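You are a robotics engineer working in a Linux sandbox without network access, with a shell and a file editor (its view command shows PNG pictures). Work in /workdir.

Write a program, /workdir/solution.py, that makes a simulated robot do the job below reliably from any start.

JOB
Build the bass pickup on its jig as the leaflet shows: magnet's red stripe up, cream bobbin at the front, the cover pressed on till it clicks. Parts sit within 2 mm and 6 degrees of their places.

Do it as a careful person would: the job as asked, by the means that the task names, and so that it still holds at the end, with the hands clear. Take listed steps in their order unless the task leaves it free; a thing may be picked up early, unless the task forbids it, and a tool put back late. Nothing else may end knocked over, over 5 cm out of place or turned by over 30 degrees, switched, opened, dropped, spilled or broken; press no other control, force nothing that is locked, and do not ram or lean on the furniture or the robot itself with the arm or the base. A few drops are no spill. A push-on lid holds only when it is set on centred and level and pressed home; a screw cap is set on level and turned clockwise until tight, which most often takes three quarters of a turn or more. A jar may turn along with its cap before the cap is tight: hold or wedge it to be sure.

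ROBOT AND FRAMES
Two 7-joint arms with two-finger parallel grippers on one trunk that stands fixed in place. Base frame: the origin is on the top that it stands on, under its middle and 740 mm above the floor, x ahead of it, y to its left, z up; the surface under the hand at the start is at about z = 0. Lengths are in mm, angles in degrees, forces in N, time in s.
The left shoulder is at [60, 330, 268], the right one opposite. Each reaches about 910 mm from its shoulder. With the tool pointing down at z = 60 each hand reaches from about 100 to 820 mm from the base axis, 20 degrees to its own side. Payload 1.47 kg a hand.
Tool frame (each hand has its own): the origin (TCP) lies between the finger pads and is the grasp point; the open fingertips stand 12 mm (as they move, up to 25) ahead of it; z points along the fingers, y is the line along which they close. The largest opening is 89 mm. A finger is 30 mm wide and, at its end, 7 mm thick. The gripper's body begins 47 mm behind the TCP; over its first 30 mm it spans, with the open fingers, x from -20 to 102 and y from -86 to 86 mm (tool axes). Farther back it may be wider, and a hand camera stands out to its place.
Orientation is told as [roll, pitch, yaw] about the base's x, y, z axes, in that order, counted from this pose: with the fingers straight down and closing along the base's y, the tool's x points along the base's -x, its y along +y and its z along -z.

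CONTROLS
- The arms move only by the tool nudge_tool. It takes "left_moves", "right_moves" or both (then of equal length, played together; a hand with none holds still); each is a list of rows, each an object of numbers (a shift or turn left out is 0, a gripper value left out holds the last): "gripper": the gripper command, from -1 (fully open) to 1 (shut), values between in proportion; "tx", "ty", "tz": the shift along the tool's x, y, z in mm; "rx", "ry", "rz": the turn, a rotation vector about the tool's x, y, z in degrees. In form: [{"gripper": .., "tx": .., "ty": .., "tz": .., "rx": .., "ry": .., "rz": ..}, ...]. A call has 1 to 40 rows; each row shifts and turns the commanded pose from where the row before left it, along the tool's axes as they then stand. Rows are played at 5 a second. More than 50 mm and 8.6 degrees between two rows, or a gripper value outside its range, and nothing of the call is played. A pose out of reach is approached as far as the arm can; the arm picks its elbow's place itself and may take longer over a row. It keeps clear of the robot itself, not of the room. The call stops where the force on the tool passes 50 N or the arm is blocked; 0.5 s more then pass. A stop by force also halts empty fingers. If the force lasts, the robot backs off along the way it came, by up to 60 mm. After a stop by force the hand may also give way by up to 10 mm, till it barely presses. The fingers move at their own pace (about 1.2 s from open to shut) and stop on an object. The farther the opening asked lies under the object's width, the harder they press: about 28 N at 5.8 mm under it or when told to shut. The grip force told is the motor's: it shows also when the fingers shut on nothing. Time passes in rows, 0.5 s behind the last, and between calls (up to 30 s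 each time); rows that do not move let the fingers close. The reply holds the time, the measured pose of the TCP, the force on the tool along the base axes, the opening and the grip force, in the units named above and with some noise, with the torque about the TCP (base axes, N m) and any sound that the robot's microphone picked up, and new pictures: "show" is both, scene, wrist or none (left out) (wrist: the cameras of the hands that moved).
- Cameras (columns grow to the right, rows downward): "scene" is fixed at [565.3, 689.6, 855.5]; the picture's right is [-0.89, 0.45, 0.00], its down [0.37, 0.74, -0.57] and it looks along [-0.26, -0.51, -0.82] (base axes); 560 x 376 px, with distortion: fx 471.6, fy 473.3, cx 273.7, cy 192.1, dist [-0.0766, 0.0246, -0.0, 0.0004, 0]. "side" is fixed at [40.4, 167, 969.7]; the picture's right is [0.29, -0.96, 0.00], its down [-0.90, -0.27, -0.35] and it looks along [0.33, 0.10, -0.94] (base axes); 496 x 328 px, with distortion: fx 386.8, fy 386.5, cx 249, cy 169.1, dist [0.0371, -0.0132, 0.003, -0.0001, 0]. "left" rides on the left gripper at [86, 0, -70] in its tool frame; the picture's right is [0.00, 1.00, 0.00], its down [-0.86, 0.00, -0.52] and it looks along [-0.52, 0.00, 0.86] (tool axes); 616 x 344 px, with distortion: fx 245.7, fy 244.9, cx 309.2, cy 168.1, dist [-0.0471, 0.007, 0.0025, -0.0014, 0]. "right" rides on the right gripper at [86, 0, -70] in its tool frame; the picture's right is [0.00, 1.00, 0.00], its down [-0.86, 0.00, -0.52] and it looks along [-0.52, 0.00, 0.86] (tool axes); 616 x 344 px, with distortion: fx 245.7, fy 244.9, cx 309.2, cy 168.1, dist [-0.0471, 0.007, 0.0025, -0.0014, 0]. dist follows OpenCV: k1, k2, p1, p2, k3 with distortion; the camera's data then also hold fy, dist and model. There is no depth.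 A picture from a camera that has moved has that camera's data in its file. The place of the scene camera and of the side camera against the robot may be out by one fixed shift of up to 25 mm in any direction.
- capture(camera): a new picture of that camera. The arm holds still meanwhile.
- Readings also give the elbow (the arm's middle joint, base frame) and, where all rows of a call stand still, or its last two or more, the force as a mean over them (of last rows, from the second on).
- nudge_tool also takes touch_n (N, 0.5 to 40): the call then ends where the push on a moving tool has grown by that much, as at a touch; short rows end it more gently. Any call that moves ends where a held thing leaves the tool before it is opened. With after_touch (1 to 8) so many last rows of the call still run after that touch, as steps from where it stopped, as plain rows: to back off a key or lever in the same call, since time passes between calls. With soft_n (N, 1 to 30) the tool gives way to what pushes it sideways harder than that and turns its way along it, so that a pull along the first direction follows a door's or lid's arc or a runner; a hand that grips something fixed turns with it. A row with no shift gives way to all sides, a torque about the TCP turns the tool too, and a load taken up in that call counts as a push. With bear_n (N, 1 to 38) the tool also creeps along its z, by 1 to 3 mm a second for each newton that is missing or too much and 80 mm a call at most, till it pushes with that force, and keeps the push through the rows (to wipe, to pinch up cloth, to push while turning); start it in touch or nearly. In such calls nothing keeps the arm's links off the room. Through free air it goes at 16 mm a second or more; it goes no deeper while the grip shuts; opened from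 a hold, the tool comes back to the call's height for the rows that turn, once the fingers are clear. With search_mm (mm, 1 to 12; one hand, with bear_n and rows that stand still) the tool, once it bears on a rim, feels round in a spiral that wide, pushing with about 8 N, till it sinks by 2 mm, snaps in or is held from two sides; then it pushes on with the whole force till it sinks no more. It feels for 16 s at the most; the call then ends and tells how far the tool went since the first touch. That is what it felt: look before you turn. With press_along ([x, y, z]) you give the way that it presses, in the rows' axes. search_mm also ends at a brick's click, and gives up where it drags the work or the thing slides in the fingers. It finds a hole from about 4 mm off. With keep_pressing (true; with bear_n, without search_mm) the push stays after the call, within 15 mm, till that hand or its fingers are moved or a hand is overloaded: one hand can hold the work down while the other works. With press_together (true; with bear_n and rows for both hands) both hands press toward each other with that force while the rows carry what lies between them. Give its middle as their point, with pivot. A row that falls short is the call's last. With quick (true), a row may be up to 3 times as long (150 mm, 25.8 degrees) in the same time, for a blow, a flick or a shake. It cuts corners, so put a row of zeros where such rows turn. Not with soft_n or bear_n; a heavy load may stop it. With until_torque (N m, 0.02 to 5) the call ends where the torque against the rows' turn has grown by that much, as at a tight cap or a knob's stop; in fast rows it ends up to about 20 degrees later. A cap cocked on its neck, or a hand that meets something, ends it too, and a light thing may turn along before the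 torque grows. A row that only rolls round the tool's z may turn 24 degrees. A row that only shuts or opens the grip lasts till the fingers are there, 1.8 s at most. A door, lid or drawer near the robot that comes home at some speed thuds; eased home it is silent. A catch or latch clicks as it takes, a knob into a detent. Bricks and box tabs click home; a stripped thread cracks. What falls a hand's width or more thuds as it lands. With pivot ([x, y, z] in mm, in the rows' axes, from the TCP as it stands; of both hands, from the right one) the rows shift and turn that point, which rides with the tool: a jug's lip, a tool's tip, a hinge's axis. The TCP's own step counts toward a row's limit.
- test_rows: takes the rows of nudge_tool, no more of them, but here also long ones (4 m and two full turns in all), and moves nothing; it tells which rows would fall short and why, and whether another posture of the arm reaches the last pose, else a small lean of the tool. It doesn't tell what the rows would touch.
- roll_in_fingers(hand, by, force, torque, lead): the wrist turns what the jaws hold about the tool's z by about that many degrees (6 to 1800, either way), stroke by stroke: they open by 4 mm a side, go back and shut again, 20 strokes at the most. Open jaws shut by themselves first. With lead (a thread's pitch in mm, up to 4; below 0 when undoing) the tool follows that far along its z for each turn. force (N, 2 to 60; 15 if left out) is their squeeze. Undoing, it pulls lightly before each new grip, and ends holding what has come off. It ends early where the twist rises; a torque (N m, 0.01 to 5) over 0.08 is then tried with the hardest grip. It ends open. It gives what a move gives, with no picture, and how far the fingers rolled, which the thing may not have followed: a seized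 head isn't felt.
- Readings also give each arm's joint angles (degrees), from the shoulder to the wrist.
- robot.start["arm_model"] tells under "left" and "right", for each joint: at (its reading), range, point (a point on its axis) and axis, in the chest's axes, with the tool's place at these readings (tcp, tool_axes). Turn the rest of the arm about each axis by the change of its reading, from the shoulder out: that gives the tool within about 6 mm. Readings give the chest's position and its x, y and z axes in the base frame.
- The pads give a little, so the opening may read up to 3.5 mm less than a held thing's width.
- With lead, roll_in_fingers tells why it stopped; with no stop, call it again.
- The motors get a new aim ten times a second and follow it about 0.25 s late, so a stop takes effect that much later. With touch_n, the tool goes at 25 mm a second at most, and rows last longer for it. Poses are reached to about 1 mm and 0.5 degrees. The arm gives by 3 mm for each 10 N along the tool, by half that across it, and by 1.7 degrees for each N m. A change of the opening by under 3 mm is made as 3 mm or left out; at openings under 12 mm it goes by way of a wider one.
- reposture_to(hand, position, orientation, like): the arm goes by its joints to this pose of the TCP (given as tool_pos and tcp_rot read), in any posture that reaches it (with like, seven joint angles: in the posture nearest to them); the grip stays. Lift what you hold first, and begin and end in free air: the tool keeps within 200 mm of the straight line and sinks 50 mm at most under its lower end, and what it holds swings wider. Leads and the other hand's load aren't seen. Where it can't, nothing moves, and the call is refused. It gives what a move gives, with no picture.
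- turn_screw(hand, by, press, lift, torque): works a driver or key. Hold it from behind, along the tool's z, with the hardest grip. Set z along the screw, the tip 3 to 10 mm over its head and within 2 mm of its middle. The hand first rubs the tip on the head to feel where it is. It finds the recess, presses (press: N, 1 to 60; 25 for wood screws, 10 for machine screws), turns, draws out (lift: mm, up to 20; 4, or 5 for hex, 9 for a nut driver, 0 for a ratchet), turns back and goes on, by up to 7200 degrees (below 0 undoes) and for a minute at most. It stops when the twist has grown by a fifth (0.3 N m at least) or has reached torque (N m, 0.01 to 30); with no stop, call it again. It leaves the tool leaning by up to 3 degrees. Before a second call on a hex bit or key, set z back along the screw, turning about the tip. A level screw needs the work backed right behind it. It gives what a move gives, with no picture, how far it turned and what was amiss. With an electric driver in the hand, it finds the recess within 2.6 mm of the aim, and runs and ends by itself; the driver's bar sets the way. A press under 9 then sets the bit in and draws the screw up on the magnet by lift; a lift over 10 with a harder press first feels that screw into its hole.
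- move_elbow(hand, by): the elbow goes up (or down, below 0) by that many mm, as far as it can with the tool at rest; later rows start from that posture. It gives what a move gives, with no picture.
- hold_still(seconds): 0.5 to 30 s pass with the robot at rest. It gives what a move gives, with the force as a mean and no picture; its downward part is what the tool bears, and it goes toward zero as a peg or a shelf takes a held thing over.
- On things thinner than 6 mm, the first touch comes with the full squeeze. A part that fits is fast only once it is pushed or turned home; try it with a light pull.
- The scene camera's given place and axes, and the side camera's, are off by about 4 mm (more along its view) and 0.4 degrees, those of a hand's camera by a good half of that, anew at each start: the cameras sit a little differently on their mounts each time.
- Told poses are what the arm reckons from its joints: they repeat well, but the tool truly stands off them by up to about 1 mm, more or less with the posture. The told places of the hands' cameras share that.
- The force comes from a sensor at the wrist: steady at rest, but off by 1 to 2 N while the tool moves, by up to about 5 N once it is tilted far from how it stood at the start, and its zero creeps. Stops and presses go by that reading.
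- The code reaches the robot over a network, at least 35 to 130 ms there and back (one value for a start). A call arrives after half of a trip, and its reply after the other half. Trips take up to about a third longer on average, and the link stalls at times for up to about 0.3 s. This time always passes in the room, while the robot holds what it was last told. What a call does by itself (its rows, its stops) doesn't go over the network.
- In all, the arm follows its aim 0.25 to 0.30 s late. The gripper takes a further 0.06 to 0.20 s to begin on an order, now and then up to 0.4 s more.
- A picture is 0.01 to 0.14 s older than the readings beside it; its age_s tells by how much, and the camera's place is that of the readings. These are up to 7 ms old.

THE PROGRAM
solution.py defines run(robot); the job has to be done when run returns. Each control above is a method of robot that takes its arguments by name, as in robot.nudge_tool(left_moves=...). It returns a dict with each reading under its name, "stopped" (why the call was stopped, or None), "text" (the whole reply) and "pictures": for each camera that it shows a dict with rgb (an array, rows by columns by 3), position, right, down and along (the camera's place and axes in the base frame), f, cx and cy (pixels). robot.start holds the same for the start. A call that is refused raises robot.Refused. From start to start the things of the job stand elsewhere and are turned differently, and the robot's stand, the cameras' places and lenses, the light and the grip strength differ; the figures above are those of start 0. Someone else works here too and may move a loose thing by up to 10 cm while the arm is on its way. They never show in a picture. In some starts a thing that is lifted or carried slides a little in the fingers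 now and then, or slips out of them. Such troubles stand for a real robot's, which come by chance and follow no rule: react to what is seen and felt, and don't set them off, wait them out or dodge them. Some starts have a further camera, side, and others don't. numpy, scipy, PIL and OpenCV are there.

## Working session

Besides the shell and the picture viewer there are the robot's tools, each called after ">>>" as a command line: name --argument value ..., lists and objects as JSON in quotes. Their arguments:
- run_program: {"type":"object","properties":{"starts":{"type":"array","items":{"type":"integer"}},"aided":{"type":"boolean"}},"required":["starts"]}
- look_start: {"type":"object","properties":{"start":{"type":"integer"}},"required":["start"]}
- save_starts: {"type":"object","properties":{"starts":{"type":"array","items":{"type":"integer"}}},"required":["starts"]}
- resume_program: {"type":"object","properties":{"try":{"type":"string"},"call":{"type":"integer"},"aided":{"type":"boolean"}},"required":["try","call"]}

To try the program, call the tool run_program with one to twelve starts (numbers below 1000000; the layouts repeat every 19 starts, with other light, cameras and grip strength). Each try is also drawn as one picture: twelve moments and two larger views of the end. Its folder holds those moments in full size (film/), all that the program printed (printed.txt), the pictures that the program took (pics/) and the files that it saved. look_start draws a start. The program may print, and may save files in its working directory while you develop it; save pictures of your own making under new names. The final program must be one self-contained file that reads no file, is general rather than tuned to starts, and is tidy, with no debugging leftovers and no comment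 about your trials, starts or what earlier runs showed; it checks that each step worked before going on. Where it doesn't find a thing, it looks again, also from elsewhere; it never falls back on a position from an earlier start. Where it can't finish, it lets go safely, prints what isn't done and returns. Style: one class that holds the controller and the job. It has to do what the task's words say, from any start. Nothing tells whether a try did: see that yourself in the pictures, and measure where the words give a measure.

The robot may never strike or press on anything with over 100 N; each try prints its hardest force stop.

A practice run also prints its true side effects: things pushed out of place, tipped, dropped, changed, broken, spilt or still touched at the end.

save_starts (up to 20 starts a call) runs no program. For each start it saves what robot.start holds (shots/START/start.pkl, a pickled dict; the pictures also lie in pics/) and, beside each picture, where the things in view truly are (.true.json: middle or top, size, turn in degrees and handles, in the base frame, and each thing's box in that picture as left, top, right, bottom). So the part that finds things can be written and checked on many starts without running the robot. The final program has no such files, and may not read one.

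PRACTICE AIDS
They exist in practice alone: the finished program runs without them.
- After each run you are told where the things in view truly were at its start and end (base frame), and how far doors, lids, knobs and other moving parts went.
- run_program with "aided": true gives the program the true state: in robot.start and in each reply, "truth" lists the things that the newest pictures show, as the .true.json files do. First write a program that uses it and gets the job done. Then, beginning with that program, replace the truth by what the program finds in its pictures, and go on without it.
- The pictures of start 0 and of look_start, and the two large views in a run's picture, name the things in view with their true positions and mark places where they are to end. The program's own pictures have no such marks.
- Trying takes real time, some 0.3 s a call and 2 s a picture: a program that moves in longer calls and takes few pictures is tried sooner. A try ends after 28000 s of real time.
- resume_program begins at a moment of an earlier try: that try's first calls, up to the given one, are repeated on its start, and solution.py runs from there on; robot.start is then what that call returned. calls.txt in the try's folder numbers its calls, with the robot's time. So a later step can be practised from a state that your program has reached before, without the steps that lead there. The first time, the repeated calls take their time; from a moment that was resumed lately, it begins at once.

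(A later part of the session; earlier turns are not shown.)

```bash
cd /workdir && sed -n 1,520p main.py
```

```text
"""Build the bass pickup on its jig: baseplate, magnet, two bobbins, eight poles and the cover.

Things are found by matching colour patterns in top-down mosaics of hand-camera pictures and
measured by fitting their outlines to the edges in close pictures. Lengths are in mm, angles in
degrees, poses are 4 x 4 matrices. A part's frame lies in the middle of its foot, x along its
length; the jig's y points away from the word FRONT.
"""
from itertools import product
from types import SimpleNamespace

import cv2
import numpy as np
from numpy.linalg import inv, norm
from scipy.spatial import cKDTree
from scipy.spatial.transform import Rotation

SHOULDER = {"left": np.array([60.0, 330.0]), "right": np.array([60.0, -330.0])}
OTHER = {"left": "right", "right": "left"}
DOWN = np.diag([-1.0, 1.0, -1.0, 1.0])
FULL_OPENING = 88.8
FINGER_GAP = 3.5
CRUISE = 95.0
CLEAR_HEIGHT = 200.0
PARK_HEIGHT = 295.0
CAMERA_ROUND = (-315, -225, -135, -45)
ATTEMPTS = 10

HOLE_X = (-28.5, -9.5, 9.5, 28.5)
ROW_Y = 11.6
PLATE_TOP = 21.6
JIG_LEVELS = ((6.4, (150, 80), (110, 44)), (PLATE_TOP, (126, 56), (84, 42)), (41.0, (92, 50), (0, 0)))
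POLE_RADIUS, POLE_LENGTH = 4.75, 25.0
RAISING_LEAN = -53.0

MAT, GREY, STEEL, DARK, CREAM, WOOD, BRASS, RED, COPPER, PAPER, SEEN = range(11)
LYING_FLAT = (20, 20, 0.3, 0.1, 0.1, 20)
ANY_POSE = (20, 20, 10, 10, 10, 20)


# Poses

def frame(place=(0, 0, 0), yaw=0.0, pitch=0.0, roll=0.0):
    pose = np.eye(4)
    pose[:3, :3] = Rotation.from_euler("xyz", [roll, pitch, yaw], degrees=True).as_matrix()
    pose[:3, 3] = place
    return pose


def from_step(step):
    pose = np.eye(4)
    pose[:3, :3] = Rotation.from_rotvec(step[3:6], degrees=True).as_matrix()
    pose[:3, 3] = step[:3]
    return pose


def to_step(pose):
    return np.r_[pose[:3, 3], Rotation.from_matrix(pose[:3, :3]).as_rotvec(degrees=True)]


def carry(pose, points):
    return np.asarray(points, float) @ pose[:3, :3].T + pose[:3, 3]


def raised(pose, height):
    return frame((0, 0, height)) @ pose


def moved_to(pose, place):
    return frame((*(place - pose[:2, 3]), 0)) @ pose


def yaw_of(pose):
    return np.degrees(np.arctan2(pose[1, 0] - pose[0, 1], pose[0, 0] + pose[1, 1]))


def tilt_of(pose):
    return np.degrees(np.arccos(min(abs(pose[2, 2]), 1)))


def bearing(vector):
    return np.degrees(np.arctan2(vector[1], vector[0]))


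def heading(angle):
    return np.array([np.cos(np.radians(angle)), np.sin(np.radians(angle))])


def unit(vector):
    return vector / (norm(vector) + 1e-9)


# The hand's shape

def tip_ahead(opening):
    return np.sqrt(54.7 ** 2 - (opening / 2 - 9.45) ** 2) - 30


def hand_pose(tips, yaw, lean=0.0, opening=0.0):
    """Tool pose with the fingertips at a place; a positive lean lowers the camera's side."""
    return frame(tips, yaw, -lean) @ DOWN @ frame((0, 0, -tip_ahead(opening)))


def box(x, y, z):
    return np.array([sorted(x), sorted(y), sorted(z)], float).T


def finger_boxes(opening):
    tip, half = tip_ahead(opening), opening / 2
    layers = [(15, half, half + 7, tip - 40, tip), (9, half + 7, half + 15, tip - 45, tip - 7),
              (14, half, half + 28, tip - 55, tip - 38), (16, 0, max(60, half + 42), -77, tip - 55)]
    return [box((-x, x), (side * inner, side * outer), (back, front))
            for side in (1, -1) for x, inner, outer, back, front in layers]


BODY_BOXES = [box((-20, 40), (-55, 55), (-85, -47)), box((40, 104), (-46, 46), (-110, -60)),
              box((-60, 50), (-55, 55), (-380, -85))]


def corners(boxes, margin=0.0):
    return [np.stack(np.meshgrid(*zip(low - margin, high + margin)), -1).reshape(-1, 3) for low, high in boxes]


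def clearance(points, boxes):
    least = np.inf
    for low, high in boxes:
        outside = np.maximum(low - points, points - high)
        least = min(least, np.min(norm(np.maximum(outside, 0), axis=1) + np.minimum(outside.max(1), 0), initial=np.inf))
    return least


def top_face(length, width, z, spacing=3.0):
    x, y = np.meshgrid(*[np.linspace(-side / 2, side / 2, int(side / spacing) + 2) for side in (length, width)])
    return np.c_[x.ravel(), y.ravel(), np.full(x.size, z)]


# Outlines: rows of point, tangent, and the height of the wall up (+) or down (-) from that edge

def line(a, b, z, spacing):
    a, b = np.array([*a, z], float), np.array([*b, z], float)
    count = max(3, int(norm(b - a) / spacing))
    along = (np.arange(count)[:, None] + 1) / (count + 1)
    return np.c_[a + along * (b - a), np.tile(unit(b - a), (count, 1)), np.zeros(count)]


def arc(x, y, z, radius, count, start=0, end=360):
    a = np.radians(start + (np.arange(count) + 0.5) / count * (end - start))
    return np.c_[x + radius * np.cos(a), y + radius * np.sin(a), z + 0 * a, -np.sin(a), np.cos(a), 0 * a, 0 * a]


def mirrored(half_way, z, spacing):
    """Edges along these corners and along their image through the middle."""
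    return np.vstack([line(side * np.array(a), side * np.array(b), z, spacing)
                      for side in (1, -1) for a, b in zip(half_way, half_way[1:])])


def rectangle(length, width, z, spacing):
    return mirrored([(length / 2, -width / 2), (length / 2, width / 2), (-length / 2, width / 2)], z, spacing)


def walled(rim, depth):
    return np.r_[rim - [0, 0, 0, 0, 0, 0, depth], rim + [0, 0, -depth, 0, 0, 0, depth]]


JIG_BASE = np.vstack([walled(rectangle(148.2, 78, 6.4, 5), 6.4),
                      walled(mirrored([(76, -11.3), (96.2, -11.3), (96.2, 11.3), (76, 11.3)], 2.9, 4), 2.9)])
JIG_BLOCK = walled(rectangle(120.4, 32.2, 18.1, 5), 11.7)
PLATE_OUTLINE = np.vstack([mirrored([(61.1, -5.1), (61.1, 5.1), (47.1, 26.1), (-47.1, 26.1), (-61.1, 5.1)], 0.9, 3)]
                          + [arc(x, 0, 0.9, 2.4, 10) for x in (-54.1, 54.1)])
BAR_OUTLINE = walled(rectangle(63.6, 12.3, 5.7, 2.5), 5.7)
MAGNET_OUTLINE = np.vstack([BAR_OUTLINE, rectangle(40, 5.1, 5.7, 1.5)])
BOBBIN_OUTLINE = np.vstack([walled(np.vstack([mirrored([(32.7, 11.2), (-32.7, 11.2)], 12.7, 3.2),
                                              arc(32.7, 0, 12.7, 11.2, 14, -90, 90),
                                              arc(-32.7, 0, 12.7, 11.2, 14, 90, 270)]), 12.7)]
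                           + [arc(x, 0, 12.7, 4.8, 16) for x in HOLE_X]
                           + [arc(x, 0, 12.7, 1.8, 8) for x in (-38.8, 38.8)])
SHELL_OUTLINE = walled(rectangle(95, 52, 21.7, 4), 21.7)
COVER_OUTLINE, UPTURNED_COVER_OUTLINE = [
    np.vstack([SHELL_OUTLINE] + [arc(x, y, z, 5.3, 14) for x in HOLE_X for y in (-ROW_Y, ROW_Y)]) for z in (21.7, 1.2)]
POLE_OUTLINE = arc(0, 0, 24.7, 4.3, 24)


# Colour patterns: terms of region, colour class, and the term's worth at none and at all of that class

def ramp(value, low, high):
    return np.clip((value - low) / (high - low), 0, 1)


def colour_classes(image):
    """Soft class maps, from each pixel's tone against that of the blue mat in the same picture."""
    logs = np.log(image + 4)
    tone = np.dstack([logs[..., 0] - logs[..., 1], logs[..., 2] - logs[..., 1], logs.mean(2)])
    blueness = tone[..., 1] - tone[..., 0]
    plain = (tone[..., 2] > np.log(30)) & (abs(tone[..., 0] + tone[..., 1]) < 0.25)
    plain[0, 0] = True
    mat = np.median(tone[plain & (blueness > np.percentile(blueness[plain], 96) - 0.13)], 0)
    redder, bluer, level = np.moveaxis(tone - mat, 2, 0)
    warmth = redder - bluer
    red = ramp(redder + 0.4 * bluer, 0.24, 0.38)
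    brass = ramp(-bluer, 0.66, 0.82) * (1 - red)
    other = ramp(warmth, 0.10, 0.20)
    neutral, pale = other * ramp(warmth, 0.48, 0.38), other * ramp(warmth, 0.74, 0.62)
    return np.dstack([(1 - other) * ramp(level, -1.3, -0.9),
                      neutral * ramp(level, -0.6, -0.3),
                      neutral * ramp(level, -0.9, -0.6),
                      pale * ramp(level, 0.1, -0.25),
                      pale * ramp(warmth, 0.36, 0.46) * ramp(level, 0.0, 0.3),
                      (other - pale) * (1 - brass) * (1 - red) * ramp(level, -0.7, -0.4),
                      brass, red,
                      ramp(redder, 0.4, 0.55) * ramp(-bluer, 0.45, 0.6),
                      pale * ramp(level, -0.1, 0.2),
                      np.ones_like(level)]).astype(np.float32)


def traits(image):
    """Level, warmth and edge strength of each pixel, damped in the dark, where noise is strong."""
    logs = np.log(image + 45)
    level = logs.mean(2)
    edges = np.hypot(*[cv2.Sobel(level, -1, *order, scale=0.25) for order in ((1, 0), (0, 1))])
    return np.dstack([level, logs[..., 0] - logs[..., 2], edges])


def slab(x, y, length, width):
    return np.maximum(abs(x) - length / 2, abs(y) - width / 2)


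def bores(x, y, rows):
    return np.min([np.hypot(x - hole_x, y - hole_y) for hole_x in HOLE_X for hole_y in rows], 0) - 5


def standing_out(distance, colour, ring=8):
    border = (distance > 1) & (distance < 1 + ring)
    return [(border, colour, 1, 0), (border, MAT, 0.4, 1)]


def jig_pattern(x, y):
    body = np.minimum(slab(x, y, 148, 78), slab(x, y, 192, 22))
    return [(body < 0, GREY, 0, 1)] + standing_out(body, GREY, 12)


def leaflet_pattern(x, y):
    return [(slab(x, y - 14, 410, 24) < 0, PAPER, 0, 1), (slab(x, y + 14, 410, 24) < 0, MAT, 0, 1),
            (slab(x, y - 100, 410, 140) < 0, MAT, 1, 0)]


def plate_pattern(x, y):
    body = np.maximum(slab(x, y, 122, 52), 0.83 * abs(x) + 0.555 * abs(y) - 53.5)
    return [(body < 0, BRASS, 0, 1)] + standing_out(body + 1, BRASS)[:1] + standing_out(body, BRASS)[1:]


def magnet_pattern(x, y):
    body, stripe = slab(x, y, 64, 12), slab(x, y, 40, 5)
    return [(stripe < 0, RED, 0, 1), ((stripe > 1) & (body < 3), RED, 1, -1),
            ((stripe > 1.5) & (body < 0), DARK, 0.3, 1), ((body > 2) & (body < 9), MAT, 0.4, 1)]


def upturned_magnet_pattern(x, y):
    body = slab(x, y, 64, 12)
    return [(body < 0, STEEL, 0, 1), (body < 0, DARK, 0.5, 1), (body < 3, RED, 1, -3)] + standing_out(body, STEEL, 6)


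def magnet_edge_pattern(x, y):
    """The magnet on its side, with the stripe facing along y."""
    body = slab(x, y, 64, 6)
    return [(body < 0, STEEL, 0, 1), (body < 0, DARK, 0.5, 1),
            (slab(x, y - 6, 36, 4) < 0, RED, 0.8, 2)] + standing_out(body, STEEL, 6)


def winding_pattern(x, y):
    body = slab(x, y, 76, 9)
    return [(body < 0, COPPER, 0, 1), ((body > 2) & (body < 9), COPPER, 1, -1)]


def bobbin_pattern(colour):
    def pattern(x, y):
        body, holes = np.hypot(np.maximum(abs(x) - 33, 0), y) - 11, bores(x, y, [0])
        return [((body < 0) & (holes > 0), colour, 0, 1), (holes < -1, CREAM, 1, 0.4)] + standing_out(body, colour)
    return pattern


def cover_pattern(x, y):
    body, holes = slab(x, y, 95, 52), bores(x, y, [-ROW_Y, ROW_Y])
    return [((body < 0) & (holes > 0), RED, 0, 1), (holes < -1, RED, 1, 0.5)] + standing_out(body - 6, RED)


def pole_pattern(x, y):
    body = np.hypot(x, y) - 3.8
    return [(body < 0, STEEL, 0, 1)] + standing_out(body - 1, STEEL, 4)


def lying_pole_pattern(x, y):
    body = slab(x, y, 24, 7.6)
    return [(body < 0, STEEL, 0, 1)] + standing_out(body - 1, STEEL, 4)


def describe(name, size, pattern, **details):
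    """A kind of thing, or one way in which a thing may lie.

    face: height of its pattern; likely: a match that is worth going for; solid: points on its top;
    grips: pairs of hand yaw and width; tips: fingertip heights over its foot; slides: shifts of the
    grip; long_slides, end_grips: further ones, good only for moving it to an open place; seat: its
    place on the jig; entered: the gap over the seat under which it has found its pins or hole;
    let_go: the gap at which it is released; upright: the kind that it is when the right way up;
    righted: the frame on it that is set on the table to get it so; by_end: that takes a leaning grip.
    """
    kind = SimpleNamespace(name=name, size=size, pattern=pattern, face=size[2], outline=None, reach=size[0] / 2 + 18,
                           cell=2.0, yaws=range(0, 180, 10), count=2, likely=0.25, solid=top_face(*size),
                           grips=((0, size[1]), (180, size[1])), slides=(0, 8, 16), long_slides=(24, 32),
                           end_grips=(), leans=(0,), let_go=-3.0, by_end=False)
    vars(kind).update({"upright": kind, **details})
    return kind


JIG = describe("jig", (192, 78, 6), jig_pattern, cell=4.0, yaws=range(0, 180, 6), count=4)
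LEAFLET = describe("leaflet", (420, 193, 0), leaflet_pattern, reach=280, cell=8.0, yaws=range(0, 360, 4))
PLATE = describe("baseplate", (122, 52, 17), plate_pattern, face=1, outline=PLATE_OUTLINE, grips=((90, 81), (270, 81)),
                 solid=np.r_[top_face(122, 52, 1), top_face(80, 25, 17, 100)], tips=(9,), slides=(0,), long_slides=(),
                 leans=(0, 12), seat=(0, 0, 20), entered=2.5)
MAGNET = describe("magnet", (64, 12, 6), magnet_pattern, outline=MAGNET_OUTLINE, cell=1.5, tips=(2.3,),
                  slides=(0, 6, 12, 17), long_slides=(22, 27, 32), end_grips=((90, 64), (270, 64)),
                  seat=(0, 0, PLATE_TOP), entered=1.3)
CREAM_BOBBIN = describe("cream bobbin", (88, 22.3, 13), bobbin_pattern(CREAM), outline=BOBBIN_OUTLINE, tips=(5, 8.5),
                        seat=(0, -ROW_Y, 28), entered=4.0)
BLACK_BOBBIN = describe("black bobbin", (88, 22.3, 13), bobbin_pattern(DARK), outline=BOBBIN_OUTLINE, tips=(8.8,),
                        seat=(0, ROW_Y, 28), entered=6.0)
COVER = describe("cover", (95, 52, 22), cover_pattern, outline=COVER_OUTLINE, tips=(8, 14),
                 seat=(0, 0, PLATE_TOP), entered=2.5)
POLE = describe("pole", (9.5, 9.5, POLE_LENGTH), pole_pattern, outline=POLE_OUTLINE, reach=12, cell=1.0, yaws=[0],
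                count=24, likely=0.5, grips=[(yaw, 9.5) for yaw in range(0, 360, 20)], tips=(15,), slides=(0,),
                long_slides=(), leans=(0, 12, 22, 32, -15, -30), entered=13.5, let_go=8.5)
LYING_POLE = describe("lying pole", (POLE_LENGTH, 9.5, 9.5), lying_pole_pattern, face=6, reach=22, cell=1.5,
                      yaws=range(0, 180, 15), count=12, likely=0.5, end_grips=((90, POLE_LENGTH), (270, POLE_LENGTH)),
                      tips=(1, 3.5, 6.3), slides=(0, 5, 11, 17), long_slides=(), upright=POLE, by_end=True,
                      righted=frame((-POLE_LENGTH / 2, 0, POLE_RADIUS), pitch=90))
POLES = (POLE, LYING_POLE)
PARTS = (PLATE, MAGNET, CREAM_BOBBIN, BLACK_BOBBIN, COVER)
FALLEN = (describe("upturned magnet", MAGNET.size, upturned_magnet_pattern, outline=BAR_OUTLINE, cell=1.5, likely=0.42,
                   tips=(2.3,), end_grips=MAGNET.end_grips, upright=MAGNET, by_end=True,
                   righted=frame((-32, 0, 6), pitch=103)),
          describe("magnet on its side", (64, 6, 12), magnet_edge_pattern, cell=1.5, yaws=range(0, 360, 6), likely=0.42,
                   outline=walled(rectangle(63.6, 5.7, 12.3, 2.5), 12.3), tips=(8,), upright=MAGNET,
                   righted=frame((0, -3, 0), roll=-40)),
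          *[describe("bobbin on its side", (88, 12.7, 22.3), winding_pattern, face=20, yaws=range(0, 180, 6),
                     likely=0.55, outline=walled(mirrored([(32.7, 6.35), (-32.7, 6.35)], 22.3, 3), 22.3), tips=(15,),
                     upright=bobbin, righted=frame((0, -6.35, 0), roll=-40))
            for bobbin in (CREAM_BOBBIN, BLACK_BOBBIN)],
          describe("upturned cover", COVER.size, cover_pattern, face=2, outline=UPTURNED_COVER_OUTLINE, likely=0.35,
                   tips=COVER.tips, upright=COVER, by_end=True, righted=frame((-47.5, 0, 22), pitch=112)))
POLE_HOLES = [(bobbin, x) for bobbin in (CREAM_BOBBIN, BLACK_BOBBIN) for x in HOLE_X]


class PickupBuilder:
    def __init__(self, robot):
        self.robot = robot
        self.readings = dict(robot.start)
        self.hand = "left"
        self.aim = {hand: self.tool(hand) for hand in SHOULDER}
        self.mount = {}
        self.jig_by_hand = {}
        self.jig = self.leaflet = None
        self.things = []
        self.wood = np.zeros((0, 3))
        self.bare = np.zeros((0, 2))
        self.letdowns = []
        self.look_again_at = None
        self.target = self.held = None
        self.built = {}
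        self.fallen = []
        self.before_poles = []
        self.filled, self.seem_filled = set(), set()
        self.clicked = False
        self.random = np.random.default_rng(0)

    # Moving

    def tool(self, hand=None):
        hand = hand or self.hand
        roll, pitch, yaw = self.readings[hand + "_tcp_rot"]
        return frame(self.readings[hand + "_tool_pos"], yaw, pitch, roll) @ DOWN

    def opening(self):
        return self.readings[self.hand + "_opening"]

    def azimuth(self, pose):
        return bearing(pose[:2, 3] - SHOULDER[self.hand])

    def winding(self, pose):
        """The hand's yaw against its arm, from -360 to 0, which is what the last joint allows."""
        winding = (yaw_of(pose @ DOWN) - self.azimuth(pose)) % 360 - 360
        if abs(winding + 180) > 168:
            present = self.joints()[6] * (1 if self.hand == "left" else -1) - 180
            winding += 360 * round((present - winding) / 360) * (abs(present + 180) > 120)
        return winding

    def between(self, start, end, stride, turn=8.0):
        yaws = [self.azimuth(pose) + self.winding(pose) for pose in (start, end)]
        first, last = [np.r_[pose[:3, 3], to_step(frame(yaw=-yaw) @ pose @ DOWN)[3:], yaw]
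                       for yaw, pose in zip(yaws, (start, end))]
        count = int(np.ceil(max(norm((last - first)[:3]) / stride, norm((last - first)[3:]) / turn) - 1e-3))
        return [frame(at[:3], at[6]) @ from_step(np.r_[0, 0, 0, at[3:6]]) @ DOWN
                for at in np.linspace(first, last, count + 1)[1:]]

    def path(self, waypoints, stride, turn=8.0):
        starts = [self.aim[self.hand], *waypoints]
        return [pose for start, end in zip(starts, waypoints) for pose in self.between(start, end, stride, turn)]

    def rows_for(self, poses):
        aim, rows = self.aim[self.hand], []
        for pose in poses:
            step = np.round(to_step(inv(aim) @ pose), 1)
            rows.append(dict(zip(("tx", "ty", "tz", "rx", "ry", "rz"), step.tolist())))
            aim = aim @ from_step(step)
        return rows, aim

    def play(self, rows, opening=None, show="none", **options):
        if opening is not None:
            rows[0]["gripper"] = float(np.clip(1 - 2 * opening / FULL_OPENING, -1, 1))
        try:
            reply = self.robot.nudge_tool(**{self.hand + "_moves": rows}, show=show, **options)
        except self.robot.Refused as refusal:
            raise RuntimeError(f"a move was refused: {refusal}") from refusal
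        self.readings.update(reply)
        if reply["stopped"]:
            self.settle()
        if self.held and self.held.kind is COVER:
            self.clicked |= any(sound in reply["text"].partition("heard:")[2] for sound in ("snap", "click"))
        if self.held and self.opening() < self.held.width - 4:
            self.look_again_at, self.held = self.tool()[:2, 3], None
            raise RuntimeError("the part slipped out of the fingers")
        return reply

    def follow(self, poses, opening=None, show="none", **options):
        """Play up to forty poses; False if they were stopped or fell short."""
        rows, aim = self.rows_for(poses)
        reply = self.play(rows, opening, show, **options)
        miss = to_step(inv(aim) @ self.tool())
        strain = 0.3 * norm(reply[self.hand + "_ft_force"])
        if reply["stopped"] or norm(miss[:3]) > 4 + strain or norm(miss[3:]) > 3:
            self.settle()
            return False
        self.aim[self.hand] = aim
        return True

    def move(self, goal, stride=45.0, rest=1, **options):
        return self.follow(self.path([goal], stride)[:40 - rest] + [goal] * rest, **options)

    def grip(self, opening):
        self.play([{}], opening)

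    def settle(self):
        """Take the measured pose for the commanded one, so that the next move makes up the difference."""
        self.aim[self.hand] = self.tool()

    def rise(self, height, stride=15.0):
        self.move(raised(self.aim[self.hand], height), stride)
        self.settle()

    def lower(self, goal, stride=2.5, force=5.0):
        """Go down by touch, past light bumps; how far above the goal the hand comes to rest."""
        for _ in range(3):
            before = self.tool()[2, 3]
            if self.move(goal, stride, touch_n=force) or before - self.tool()[2, 3] < 0.7:
                break
            if self.tool()[2, 3] - goal[2, 3] < 1:
                break
        return self.tool()[2, 3] - goal[2, 3]

    def way_out(self, place, margin=0.0):
        """Directions away from whatever tall thing stands too near for the hand to turn freely."""
        columns = ((SHOULDER[self.hand], 200), (SHOULDER[OTHER[self.hand]], 230), (np.zeros(2), 220))
        pushes = [unit(place - foot) for foot, room in columns if norm(place - foot) < room + margin]
        if self.leaflet is not None:
            along, behind, _ = carry(inv(self.leaflet), (*place, 0))
            if abs(along) < 320 + margin and behind > -110 - margin:
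                pushes.append(-self.leaflet[:2, 1])
        return pushes

    def in_the_open(self, place):
        for _ in range(60):
            pushes = self.way_out(place)
            if not pushes or self.jig is None:
                break
            place = place + 8 * unit(sum(pushes) + 1.2 * unit(self.jig[:2, 3] - place))
        return place

    def route(self, goal, cruise=CRUISE):
        """Waypoints up, out into the open, across while turning, in and down."""
        start = self.aim[self.hand]
        change = to_step(inv(start) @ goal)
        if norm(goal[:2, 3] - start[:2, 3]) < 25 and norm(change[3:]) < 20:
            return [goal]
        legs = []
        for end in (start, goal):
            leg = [raised(end, max(0, cruise - end[2, 3]))]
            if tilt_of(end) > 35:
                leg.append(frame(leg[0][:3, 3], yaw_of(end @ DOWN)) @ DOWN)
            legs.append(leg + [moved_to(leg[-1], self.in_the_open(end[:2, 3]))])
        crossing = self.between(legs[0][-1], legs[1][-1], 20, 360)
        if self.jig is not None and any(self.way_out(pose[:2, 3], -15) for pose in crossing):
            legs[0].append(moved_to(crossing[len(crossing) // 2], self.jig[:2, 3]))
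        return legs[0] + legs[1][::-1] + [goal]

    def raise_elbow(self):
        """Keep the elbow over the arm, since the robot lets it wander sideways without regard to the room."""
        shoulder = SHOULDER[self.hand]
        sideways = heading(bearing(carry(self.tool(), (0, 0, -300))[:2] - shoulder) + 90)
        if abs((self.readings[self.hand + "_elbow"][:2] - shoulder) @ sideways) > 110:
            try:
                self.readings.update(self.robot.move_elbow(hand=self.hand, by=200))
            except self.robot.Refused as refusal:
                print(f"The elbow stays where it is: {refusal}")

    def joints(self):
        return np.array(self.readings[self.hand + "_joint angles"], float)

    def take_posture(self, joints):
        """Bring the joints near these angles, with the tool staying where it is."""
        try:
            self.readings.update(self.robot.reposture_to(
                hand=self.hand, position=self.readings[self.hand + "_tool_pos"],
                orientation=self.readings[self.hand + "_tcp_rot"], like=[float(angle) for angle in joints]))
```

```bash
cd /workdir && sed -n 520,1000p main.py
```

```text
                orientation=self.readings[self.hand + "_tcp_rot"], like=[float(angle) for angle in joints]))
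        except self.robot.Refused as refusal:
            print(f"The arm keeps its posture: {refusal}")
        self.settle()

    def untwist_arm(self):
        """High over the jig, undo a twisted upper arm or a flipped wrist, which would limit the hand's turns."""
        _, _, upper_arm, _, forearm, wrist, _ = self.joints()
        if abs(upper_arm) >= 80 or abs(forearm) >= 110 or wrist <= 0:
            azimuth = self.azimuth(self.jig)
            self.go(frame((*self.jig[:2, 3], 210), azimuth - 180) @ DOWN)
            self.take_posture([azimuth if self.hand == "right" else -azimuth, 0, 0, 120, 0, 65, 0])

    def by_the_wall(self):
        return self.behind(SHOULDER[self.hand]) > 250

    def keep_off_the_wall(self):
        """Swivel the elbow of an arm that stands by the wall toward the robot's middle."""
        _, lean, upper_arm, *_ = self.joints()
        if self.by_the_wall() and lean < 0 and upper_arm < 15 and self.tool()[2, 3] > CLEAR_HEIGHT:
            self.take_posture(self.joints() + (25 - upper_arm) * np.array([-1, 0, 1, 0, 0, 0, 0]))

    def behind(self, place):
        return carry(inv(self.jig), (*place, 0))[1]

    def go(self, goal, cruise=CRUISE, rest=1, show="none", opening=None):
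        poses = self.path(self.route(goal, cruise), 30 if self.held else 45) + [goal] * rest
        size = 5 if self.behind(SHOULDER[self.hand]) > 0 else 40
        for first in range(0, len(poses), size):
            self.raise_elbow()
            if not self.follow(poses[first:first + size], opening, show if first + size >= len(poses) else "none"):
                raise RuntimeError(f"the {self.hand} hand did not get where it was sent")

    def park(self):
        """Swing the arm away from the jig, but no nearer to the wall than the leaflet stands."""
        shoulder, jig = SHOULDER[self.hand], self.jig[:2, 3]
        limit = max(self.behind(self.leaflet[:2, 3]) + 100, self.behind(shoulder) + 30)
        ahead, places = bearing(jig - shoulder), [shoulder + 230 * unit(jig - shoulder)]
        for radius in (400,) if self.by_the_wall() else (230, 320, 400):
            for swing in range(0, 101, 5):
                place = shoulder + radius * heading(ahead + swing * np.sign(shoulder[1]))
                if self.behind(place) > limit:
                    break
                places.append(place)
        place = max(places, key=lambda place: norm(place - jig))
        halfway = shoulder + max(norm(place - shoulder), 300) * unit(unit(place - shoulder) + heading(ahead))
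        first, last = [frame((*at, PARK_HEIGHT), bearing(at - shoulder) - 180) @ DOWN for at in (halfway, place)]
        self.keep_off_the_wall()
        self.go(first, PARK_HEIGHT, opening=FULL_OPENING)
        self.raise_elbow()
        self.keep_off_the_wall()
        if not self.move(last):
            here = self.tool()[:2, 3]
            self.move(moved_to(self.tool(), here + 30 * unit(halfway - here)))
            if norm(here - place) > 100:
                raise RuntimeError(f"the {self.hand} arm could not be parked")

    def change_hands(self):
        self.park()
        self.hand = OTHER[self.hand]
        if self.hand in self.jig_by_hand:
            self.jig = self.jig_by_hand[self.hand]
        else:
            self.calibrate()

    # Choosing poses

    @staticmethod
    def same(thing, other):
        return thing is other or (thing.kind.upright is other.kind.upright and thing.kind.upright is not POLE)

    def obstacles(self, place, skip=None):
        jig = [top_face(148, 78, 6.5), top_face(192, 22, 3), top_face(120, 32, 18)]
        jig += [carry(self.built[kind.name], kind.solid) for kind in PARTS if kind.name in self.built]
        jig += [carry(inv(self.jig) @ self.seat_in(hole), POLE.solid) for hole in self.filled]
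        ring = arc(0, 0, 0, 1, 24)[:, :3]
        columns = [ring * radius + (*foot, z) for z in range(0, 400, 20)
                   for foot, radius in ((SHOULDER["left"], 65), (SHOULDER["right"], 65), ((0, 0), 45))]
        sheet = carry(self.leaflet @ frame(roll=54) @ frame((0, 164, 0)), top_face(460, 328, 4, 10))
        loose = [carry(thing.pose, thing.kind.solid) for thing in self.things
                 if thing.score > thing.kind.likely and not (skip and self.same(thing, skip))]
        points = np.vstack([carry(self.jig, np.vstack(jig)), *columns, sheet, self.wood, *loose])
        return points[norm(points[:, :2] - place, axis=1) < 200 + points[:, 2]]

    @staticmethod
    def crowding(pose, opening, obstacles):
        points = carry(inv(pose), obstacles)
        points = points[(points[:, 2] < 35) & (abs(points[:, 1]) < 110)]
        near = points[abs(points[:, 0]) < 25]
        return 4 * max(0, 2.5 - clearance(near, finger_boxes(opening))) + max(0, 12 - clearance(points, BODY_BOXES))

    def wrist_radius(self, pose):
        return norm(pose[:2, 3] - 300 * pose[:2, 2] - SHOULDER[self.hand])

    def suits_the_arm(self, pose):
        return (180 < self.wrist_radius(pose) < 700 and abs(self.winding(pose) + 180) < 158 and pose[2, 2] < -0.5
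                and carry(pose, np.vstack(corners(BODY_BOXES)))[:, 2].min() > 6)

    def within_reach(self, pose, approach):
        place = pose[:2, 3]
        if not (self.way_out(place, 30) or self.wrist_radius(pose) > 600 or tilt_of(pose) > 25
                or norm(place - self.tool(OTHER[self.hand])[:2, 3]) < 300):
            return True
        rows = self.rows_for(self.path(self.route(raised(pose, approach)) + [pose], 200, 60))[0]
        try:
            return "every row is in reach" in self.robot.test_rows(**{self.hand + "_moves": rows})["text"]
        except self.robot.Refused:
            return False

    def choose(self, options, skip=None, approach=45.0, worst=np.inf):
        """The cheapest option that the arm reaches, with crowding and a wound-up wrist counted in."""
        options = [option for option in options if self.suits_the_arm(option.pose)]
        if not options:
            return None
        obstacles = self.obstacles(options[0].pose[:2, 3], skip)
        for option in options:
            radius = self.wrist_radius(option.pose)
            option.cost += (self.crowding(option.pose, option.opening, obstacles)
                            + (abs(self.winding(option.pose) + 180) / 130) ** 3
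                            + max(0, 210 - radius, radius - 660) / 10)
        ranked = sorted((option for option in options if option.cost < worst), key=lambda option: option.cost)
        refused = []
        for option in ranked:
            if any(norm(to_step(inv(pose) @ option.pose)[3:]) < 5 for pose in refused):
                continue
            if self.within_reach(option.pose, approach):
                return option
            refused.append(option.pose)
            if len(refused) >= 16:
                break
        return None

    @staticmethod
    def grasp_option(thing, local, width, cost=0.0, direct=False):
        """A grasp; a direct one leaves the fingers room to set the thing on the jig."""
        return SimpleNamespace(pose=thing.pose @ local, local=local, width=width, cost=cost, direct=direct,
                               opening=min(width + 2 * FINGER_GAP, FULL_OPENING))

    def grasps(self, thing):
        kind, doubt = thing.kind, 3 * self.letdowns_at(thing.pose)
        holds = [(*grip, slide, True) for grip in kind.grips for slide in kind.slides]
        holds += [(*grip, slide, False) for grip in kind.grips for slide in kind.long_slides]
        holds += [(*grip, slide, False) for grip in kind.end_grips for slide in (0, 5, 10)]
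        options = []
        for (yaw, width, slide, direct), tips, lean in product(holds, kind.tips, kind.leans):
            cost = slide / 6 + abs(lean) / 8 + (tips - kind.tips[0]) / 2 + 4 * (not direct)
            for shift in {slide, -slide}:
                local = hand_pose((*(shift * heading(yaw)), tips + abs(lean) / 8), yaw, lean, width)
                options.append(self.grasp_option(thing, local, width, cost + doubt * self.random.random(), direct))
        return options

    def plan_grasp(self, thing):
        self.untwist_arm()
        grasp = self.choose(self.grasps(thing), thing)
        if grasp is None:
            self.change_hands()
            grasp = self.choose(self.grasps(thing), thing)
        if grasp is None:
            raise RuntimeError(f"neither hand reaches the {thing.kind.name}")
        return grasp

    # Seeing

    def view_of(self, camera, picture):
        told = np.eye(4)
        u, _, vt = np.linalg.svd(np.array([picture["right"], picture["down"], picture["along"]], float).T)
        told[:3, :3], told[:3, 3] = u @ vt, picture["position"]
        on_hand = camera in SHOULDER
        return SimpleNamespace(camera=camera, told=told, classes=None,
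                               image=cv2.GaussianBlur(np.asarray(picture["rgb"], np.float32), (0, 0), 0.6),
                               focal=np.array([picture["f"], picture.get("fy", picture["f"])]),
                               centre=np.array([picture["cx"], picture["cy"]]), dist=picture.get("dist", np.zeros(5)),
                               tool=self.tool(camera) if on_hand else np.eye(4),
                               fingers=finger_boxes(self.readings[camera + "_opening"]) if on_hand else [])

    def look(self, pose, cruise=CRUISE, **options):
        self.go(pose, cruise, rest=3, show="wrist", **options)
        pictures = self.readings.pop("pictures", None) or {}
        if self.hand not in pictures:
            pictures = self.robot.capture(camera=self.hand)["pictures"]
        return self.view_of(self.hand, pictures[self.hand])

    def look_from(self, place, height, yaws):
        """One picture of a place from about each of these directions, as far as the arm can."""
        views = []
        for yaw in yaws:
            choice = self.choose([SimpleNamespace(pose=hand_pose((*place, height), yaw + turn, lean, FULL_OPENING),
                                                  opening=FULL_OPENING, cost=abs(turn) / 15 + abs(lean) / 8)
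                                  for turn in (0, 25, -25) for lean in (0, 20, -15)], approach=0, worst=12)
            if choice:
                views.append(self.look(choice.pose, opening=FULL_OPENING))
        return views

    def look_round(self, place, height, offset=0):
        self.untwist_arm()
        yaws = [bearing(place - SHOULDER[self.hand]) + winding + offset for winding in CAMERA_ROUND]
        return self.look_from(place, height, yaws if self.winding(self.aim[self.hand]) < -180 else yaws[::-1])

    def camera(self, view):
        return view.told @ self.mount.get(view.camera, np.eye(4))

    def project(self, view, points, camera=None):
        camera = self.camera(view) if camera is None else camera
        local = (points - camera[:3, 3].astype(points.dtype)) @ camera[:3, :3].astype(points.dtype)
        depth = np.maximum(local[..., 2], 1e-3)
        x, y = np.clip(local[..., 0] / depth, -2, 2), np.clip(local[..., 1] / depth, -2, 2)
        k1, k2, p1, p2, k3 = map(float, view.dist)
        r = x * x + y * y
        bent = np.stack([x * k + 2 * p1 * x * y + p2 * (r + 2 * x * x),
                         y * k + 2 * p2 * x * y + p1 * (r + 2 * y * y)], -1)
        return bent * view.focal.astype(points.dtype) + view.centre.astype(points.dtype)

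    def cover_up(self, view, layer, solids):
        for solid in solids:
            cv2.fillConvexPoly(layer, cv2.convexHull(np.round(self.project(view, solid)).astype(np.int32)), 0)
        return layer

    def past_the_fingers(self, view):
        fingers = [carry(view.tool, finger) for finger in corners(view.fingers, 1.0)]
        return self.cover_up(view, np.ones(view.image.shape[:2], np.float32), fingers)

    def mark_changes(self, view, before):
        """Class as steel whatever differs from an earlier picture from the same pose, fitted poles aside."""
        sheet = carry(self.jig, top_face(160, 100, 25, 1000))
        shift = cv2.getPerspectiveTransform(*[np.float32(self.project(each, sheet)) for each in (before, view)])
        old, new = traits(cv2.warpPerspective(before.image, shift, view.image.shape[1::-1])), traits(view.image)
        new -= np.median(new - old, (0, 1))
        near = np.ones((3, 3))
        rise, fall = new - cv2.dilate(old, near), cv2.erode(old, near) - new
        beyond = np.maximum(rise * [1, 1, 1.2], fall * [0.25, 1, 0]).max(2)
        changed = cv2.morphologyEx(np.float32(ramp(beyond, 0.05, 0.11)), cv2.MORPH_CLOSE, near)
        stub = np.vstack([arc(0, 0, z, POLE_RADIUS + 1.2, 12)[:, :3] for z in (19, POLE_LENGTH)])
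        self.cover_up(view, changed, [carry(self.seat_in(hole), stub) for hole in self.filled | self.seem_filled])
        changed = cv2.morphologyEx(changed, cv2.MORPH_OPEN, np.ones((5, 5)))
        free = self.past_the_fingers(view)
        view.classes = {STEEL: changed * free, MAT: free, SEEN: free}
        return view

    def sample(self, view, points, colours):
        """The class maps at these points; all are zero behind the fingers and outside the picture."""
        if view.classes is None:
            free = self.past_the_fingers(view)
            view.classes = [layer * free for layer in np.moveaxis(colour_classes(view.image), 2, 0)]
        pixels = self.project(view, points.astype(np.float32))
        return np.array([cv2.remap(view.classes[colour], pixels, None, cv2.INTER_LINEAR) for colour in colours])

    def mosaic(self, views, centre, half, height, cell, colours):
        axis = cell * np.arange(-(half // cell), half // cell + 1)
        x, y = np.meshgrid(centre[0] + axis, centre[1] + axis)
        points = np.dstack([x, y, np.full_like(x, height)]).astype(np.float32)
        total = 0
        for view in views:
            eye = self.camera(view)[:3, 3].tolist()
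            squared = (points[..., 0] - eye[0]) ** 2 + (points[..., 1] - eye[1]) ** 2 + (height - eye[2]) ** 2
            total = total + self.sample(view, points, [*colours, SEEN]) * (200 * (eye[2] - height) / squared) ** 2
        return dict(zip(colours, total / (total[-1] + 1e-3))), points

    def search(self, kind, views, centre, radius, allowed=None, floor=0.0):
        """The places within a circle that match a kind's pattern best, for things resting at this height."""
        axis = kind.cell * np.arange(-(kind.reach // kind.cell), kind.reach // kind.cell + 1)
        x, y = np.meshgrid(axis, axis)
        colours = sorted({term[1] for term in kind.pattern(x, y)})
        maps, points = self.mosaic(views, centre, radius + kind.reach, floor + kind.face, kind.cell, colours)
        best, best_yaw = np.zeros((2, *points.shape[:2]), np.float32)
        for yaw in kind.yaws:
            cos, sin = heading(yaw)
            score = 1.0
            for region, colour, at_none, at_all in kind.pattern(cos * x + sin * y, cos * y - sin * x):
                if colour == MAT and floor > 15:
                    continue
                kernel = np.float32(region / region.sum())
                share = cv2.filter2D(maps[colour], -1, kernel, borderType=cv2.BORDER_CONSTANT)
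                score = score * np.maximum(at_none + (at_all - at_none) * share, 0)
            best_yaw[score > best] = yaw
            best = np.maximum(best, score)
        keep = (best > 0.05) & (norm(points[..., :2] - centre, axis=2) <= radius)
        places, scores, yaws = points[keep].astype(float), best[keep], best_yaw[keep]
        if allowed:
            scores *= allowed(places)
        found = []
        while len(found) < kind.count and scores.any():
            at = scores.argmax()
            pose = frame((*places[at, :2], floor), yaws[at])
            found.append(SimpleNamespace(kind=kind, score=float(scores[at]), pose=pose))
            scores[norm(places - places[at], axis=1) < 0.75 * kind.reach] = 0
        return found

    @staticmethod
    def finer(kind):
        return SimpleNamespace(**{**vars(kind), "cell": 0.7, "yaws": range(0, 180, 3) if kind.by_end else [0]})

    def align(self, kind, guess, views, spread):
        """Rough pose in all six freedoms, by sampling for the best match of the colour pattern."""
        x, y = self.random.uniform(-kind.reach, kind.reach, (2, 30000))
        terms = [(np.c_[x[region], y[region], np.full(region.sum(), kind.face)][:250], *rest)
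                 for region, *rest in kind.pattern(x, y)]
        mean, scatter = np.zeros(6), np.diag(np.square(spread))
        for _ in range(16):
            steps = self.random.multivariate_normal(mean, scatter, 160)
            turns = Rotation.from_rotvec(steps[:, 3:], degrees=True).as_matrix()
            score = -0.004 * ((steps / spread) ** 2).sum(1)
            for points, colour, at_none, at_all in terms:
                placed = carry(guess, points @ turns.transpose(0, 2, 1) + steps[:, None, :3])
                share, seen = sum(self.sample(view, placed, [colour, SEEN]).sum(2) for view in views)
                score += np.log(np.maximum(at_none + (at_all - at_none) * share / (seen + 1), 0.01))
            best = steps[np.argsort(-score)[:24]]
            mean, scatter = best.mean(0), 0.6 * np.cov(best.T) + 0.4 * scatter
        return guess @ from_step(mean)

    def screened(self, view, points, pose, boxes, margin=0.0):
        eye = carry(inv(pose), self.camera(view)[:3, 3])
        rays = carry(inv(pose), points) - eye
        rays[rays == 0] = 1e-9
        hidden = np.zeros(len(points), bool)
        for low, high in boxes:
            a, b = (low - margin - eye) / rays, (high + margin - eye) / rays
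            enter, leave = np.minimum(a, b).max(1), np.maximum(a, b).min(1)
            hidden |= (enter < leave) & (enter < 1) & (leave > 0)
        return hidden

    def visible_edges(self, view, outline, pose, screens):
        points, depth = carry(pose, outline[:, :3]), outline[:, 6]
        pixels = self.project(view, points)
        tangent = self.project(view, carry(pose, outline[:, :3] + 0.3 * outline[:, 3:6])) - pixels
        normal = tangent[:, ::-1] * [1, -1] / (norm(tangent, axis=1)[:, None] + 1e-9)
        wall = abs(((self.project(view, points + depth[:, None] * pose[:3, 2]) - pixels) * normal).sum(1))
        outward = np.c_[outline[:, 4], -outline[:, 3], 0 * depth] @ pose[:3, :3].T
        facing = ((self.camera(view)[:3, 3] - points) * outward).sum(1) > 0
        seen = (depth == 0) | (facing & (wall > 3)) | ((depth < 0) & (~facing | (wall < 0.6)))
        seen &= np.all((pixels > 4) & (pixels < np.array(view.image.shape[1::-1]) - 5), axis=1)
        seen &= ~self.screened(view, points, view.tool, view.fingers, 1.0)
        for screen_pose, boxes in screens:
            seen &= ~self.screened(view, points, screen_pose, boxes)
        return outline[seen, :3], pixels[seen], normal[seen]

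    @staticmethod
    def nearest_edges(view, pixels, normal, reach):
        offsets = np.arange(-reach - 1, reach + 1.01, 0.25)
        profile = 0
        for side in (-1, 0, 1):
            at = (pixels + side * normal[:, ::-1] * [1, -1])[:, None] + offsets[:, None] * normal[:, None]
            profile = profile + cv2.remap(view.image, at.astype(np.float32), None, cv2.INTER_CUBIC) / 3
        slope = norm(profile[:, 4:] - profile[:, :-4], axis=2)
        before, here, after, offsets = slope[:, :-2], slope[:, 1:-1], slope[:, 2:], offsets[3:-3]
        merit = (here >= before) * (here > after) * np.sqrt(here) * np.exp(-0.5 * (offsets / (0.7 * reach)) ** 2)
        best = (np.arange(len(pixels)), merit.argmax(1))
        curve = np.minimum(before[best] - 2 * here[best] + after[best], -1e-6)
        offset = offsets[best[1]] + 0.125 * (before[best] - after[best]) / curve
        return pixels + offset[:, None] * normal, (merit[best] > 0) & (here[best] > 2.5)

    def fit(self, outline, guess, views, spread, screens=(), reaches=(6, 4, 2.5, 1.5, 1.5)):
        """Pose of an outline, and the share of it that lies on edges.

        With twelve values in spread, the last six are for the camera's mount, which is fitted too.
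        """
        spread, hand = np.array(spread, float), views[0].camera
        state = np.zeros(len(spread))

        def misses(state):
            pose, mount = guess @ from_step(state), from_step(state[6:]) if len(state) > 6 else self.mount.get(hand)
            return np.concatenate([[]] + [
                ((self.project(view, carry(pose, points), view.told @ mount) - edges) * normal).sum(1)
                for view, points, edges, normal in matches])

        for reach in reaches:
            if len(state) > 6:
                self.mount[hand] = from_step(state[6:])
            matches, expected = [], 0
            for view in views:
                points, pixels, normal = self.visible_edges(view, outline, guess @ from_step(state), screens)
                if len(pixels):
                    edges, found = self.nearest_edges(view, pixels, normal, reach)
                    matches.append((view, points[found], edges[found], normal[found]))
                    expected += len(pixels)
            miss = misses(state)
            slopes = np.array([(misses(state + 1e-3 * axis) - miss) / 1e-3 for axis in np.eye(len(state))]).T
            for _ in range(4):
                weighted = slopes.T / (1 + (miss / max(0.4, reach / 4)) ** 2)
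                gradient = weighted @ miss + state / spread ** 2
                change = -np.linalg.solve(weighted @ slopes + np.diag(spread ** -2), gradient)
                state, miss = state + change, miss + slopes @ change
        return guess @ from_step(state), (abs(miss) < 0.7).sum() / max(expected, len(outline) / 4)

    def screens(self, skip=None):
        """The parts on the jig, as boxes that hide edges behind them."""
        screens = [(self.jig, [box((-59, 59), (-15, 15), (7, 17))])]
        for kind in PARTS:
            if kind.name in self.built and kind is not skip:
                length, width, _ = kind.size
                screens.append((self.jig @ self.built[kind.name],
                                [box((-length / 2, length / 2), (-width / 2, width / 2), (0, kind.face - 0.5))]))
        return screens

    # Finding things

    def turn_and_look(self):
        start = self.aim[self.hand]
        way = 90 if self.winding(start) < -180 else -90
        views = []
        for turn in range(1, 4):
            if abs(self.winding(start) + way * turn + 180) < 165:
                if not self.move(start @ frame(yaw=-way * turn), rest=3, opening=FULL_OPENING, show="wrist"):
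                    break
                views.append(self.view_of(self.hand, self.readings["pictures"][self.hand]))
        return views

    def off_the_robot(self, places, margin):
        feet = ((SHOULDER["left"], 65), (SHOULDER["right"], 65), (np.zeros(2), 45))
        return np.all([norm(places[:, :2] - foot, axis=1) > radius + margin for foot, radius in feet], 0)

    def find_jig(self):
        """Find the jig and the leaflet from afar, park one arm and measure the jig with the other."""
        pictures = self.robot.start["pictures"]
        views = [self.view_of(hand, pictures[hand]) for hand in SHOULDER if hand in pictures]
        for self.hand in SHOULDER:
            views += self.turn_and_look()
        for source in [views] + [[self.view_of(name, pictures[name])] for name in pictures if name not in SHOULDER]:
            for jig in self.search(JIG, source, (350, 0), 650, lambda places: self.off_the_robot(places, 70)):
                leaflets = self.search(LEAFLET, source, jig.pose[:2, 3], 420)
                if jig.score < 0.35 or not leaflets:
                    continue
                self.leaflet = leaflets[0].pose
                self.jig = jig.pose @ frame(yaw=0 if carry(inv(jig.pose), self.leaflet[:3, 3])[1] > 0 else 180)
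                drawback = {hand: norm(self.jig[:2, 3] - foot) + self.behind(foot) for hand, foot in SHOULDER.items()}
                self.hand = max(drawback, key=drawback.get)
                try:
                    self.change_hands()
                    return
                except RuntimeError as trouble:
                    print(f"Looking for the jig again: {trouble}")
        raise RuntimeError("the jig was not found")

    def calibrate(self):
        """Measure the jig and how this hand's camera sits on its mount, from four sides."""
        views = self.look_round(self.jig[:2, 3], 110)
        found = self.search(JIG, views, self.jig[:2, 3], 40) if len(views) > 2 else []
        if not found:
            raise RuntimeError("the jig is not where it seemed to be")
        if not self.jig_by_hand:
            self.jig = found[0].pose @ frame(yaw=0 if found[0].pose[:2, 0] @ self.jig[:2, 0] > 0 else 180)
        outline = JIG_BASE if self.built else np.r_[JIG_BASE, JIG_BLOCK]
        pose, quality = self.fit(outline, self.jig, views, LYING_FLAT + (3, 3, 3, 0.3, 0.3, 0.3), self.screens(),
                                 (10, 7, 5, 4, 3, 2, 1.5, 1.5))
        if quality < 0.55:
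            raise RuntimeError("the jig could not be measured")
        self.jig = frame((*pose[:2, 3], 0), yaw_of(pose))
        if not self.jig_by_hand:
            turned = self.jig @ frame(yaw=180)
            self.jig = max((self.jig, turned), key=lambda jig: self.lettering(views, jig))
            self.note_things(views + self.look_round(self.jig[:2, 3], 235, 20), self.jig[:2, 3], 400)
        self.jig_by_hand[self.hand] = self.jig

    def lettering(self, views, jig):
        """How much print there is where the jig, in this pose, would have the word FRONT."""
        strip = carry(jig @ frame((0, -31, 0)), top_face(50, 8, 6.4, 0.7))[None]
        amount = 0
        for view in views:
            if carry(inv(jig), self.camera(view)[:3, 3])[1] < 20:
                shades = cv2.remap(view.image, np.float32(self.project(view, strip)), None, cv2.INTER_LINEAR).mean(2)
                amount = max(amount, np.mean(shades < 0.8 * np.percentile(shades, 75)))
        return amount

    def on_the_table(self, places, margin):
        """Which places lie between the robot and the leaflet, and this far off the robot's feet."""
        along, behind, _ = carry(inv(self.leaflet), places).T
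        return self.off_the_robot(places, margin) & (places[:, 0] > 0) & (behind < np.where(abs(along) < 215, -5, 40))

    def beside_jig(self, places):
        x, y, _ = carry(inv(self.jig), places).T
        return np.minimum(slab(x, y, 148, 78), slab(x, y, 192, 22))

    def deck(self):
        """The height of the top of what stands on the jig."""
        return max([18.0] + [kind.seat[2] + kind.face for kind in PARTS if kind.name in self.built])

    def unclaimed(self, places, margin=4.0):
        """Which places lie on the table beside the jig and the parts."""
        free = self.on_the_table(places, 5) & (self.beside_jig(places) > 2)
        for part in self.things:
            if part.kind.upright is not POLE and part.score > part.kind.likely:
```

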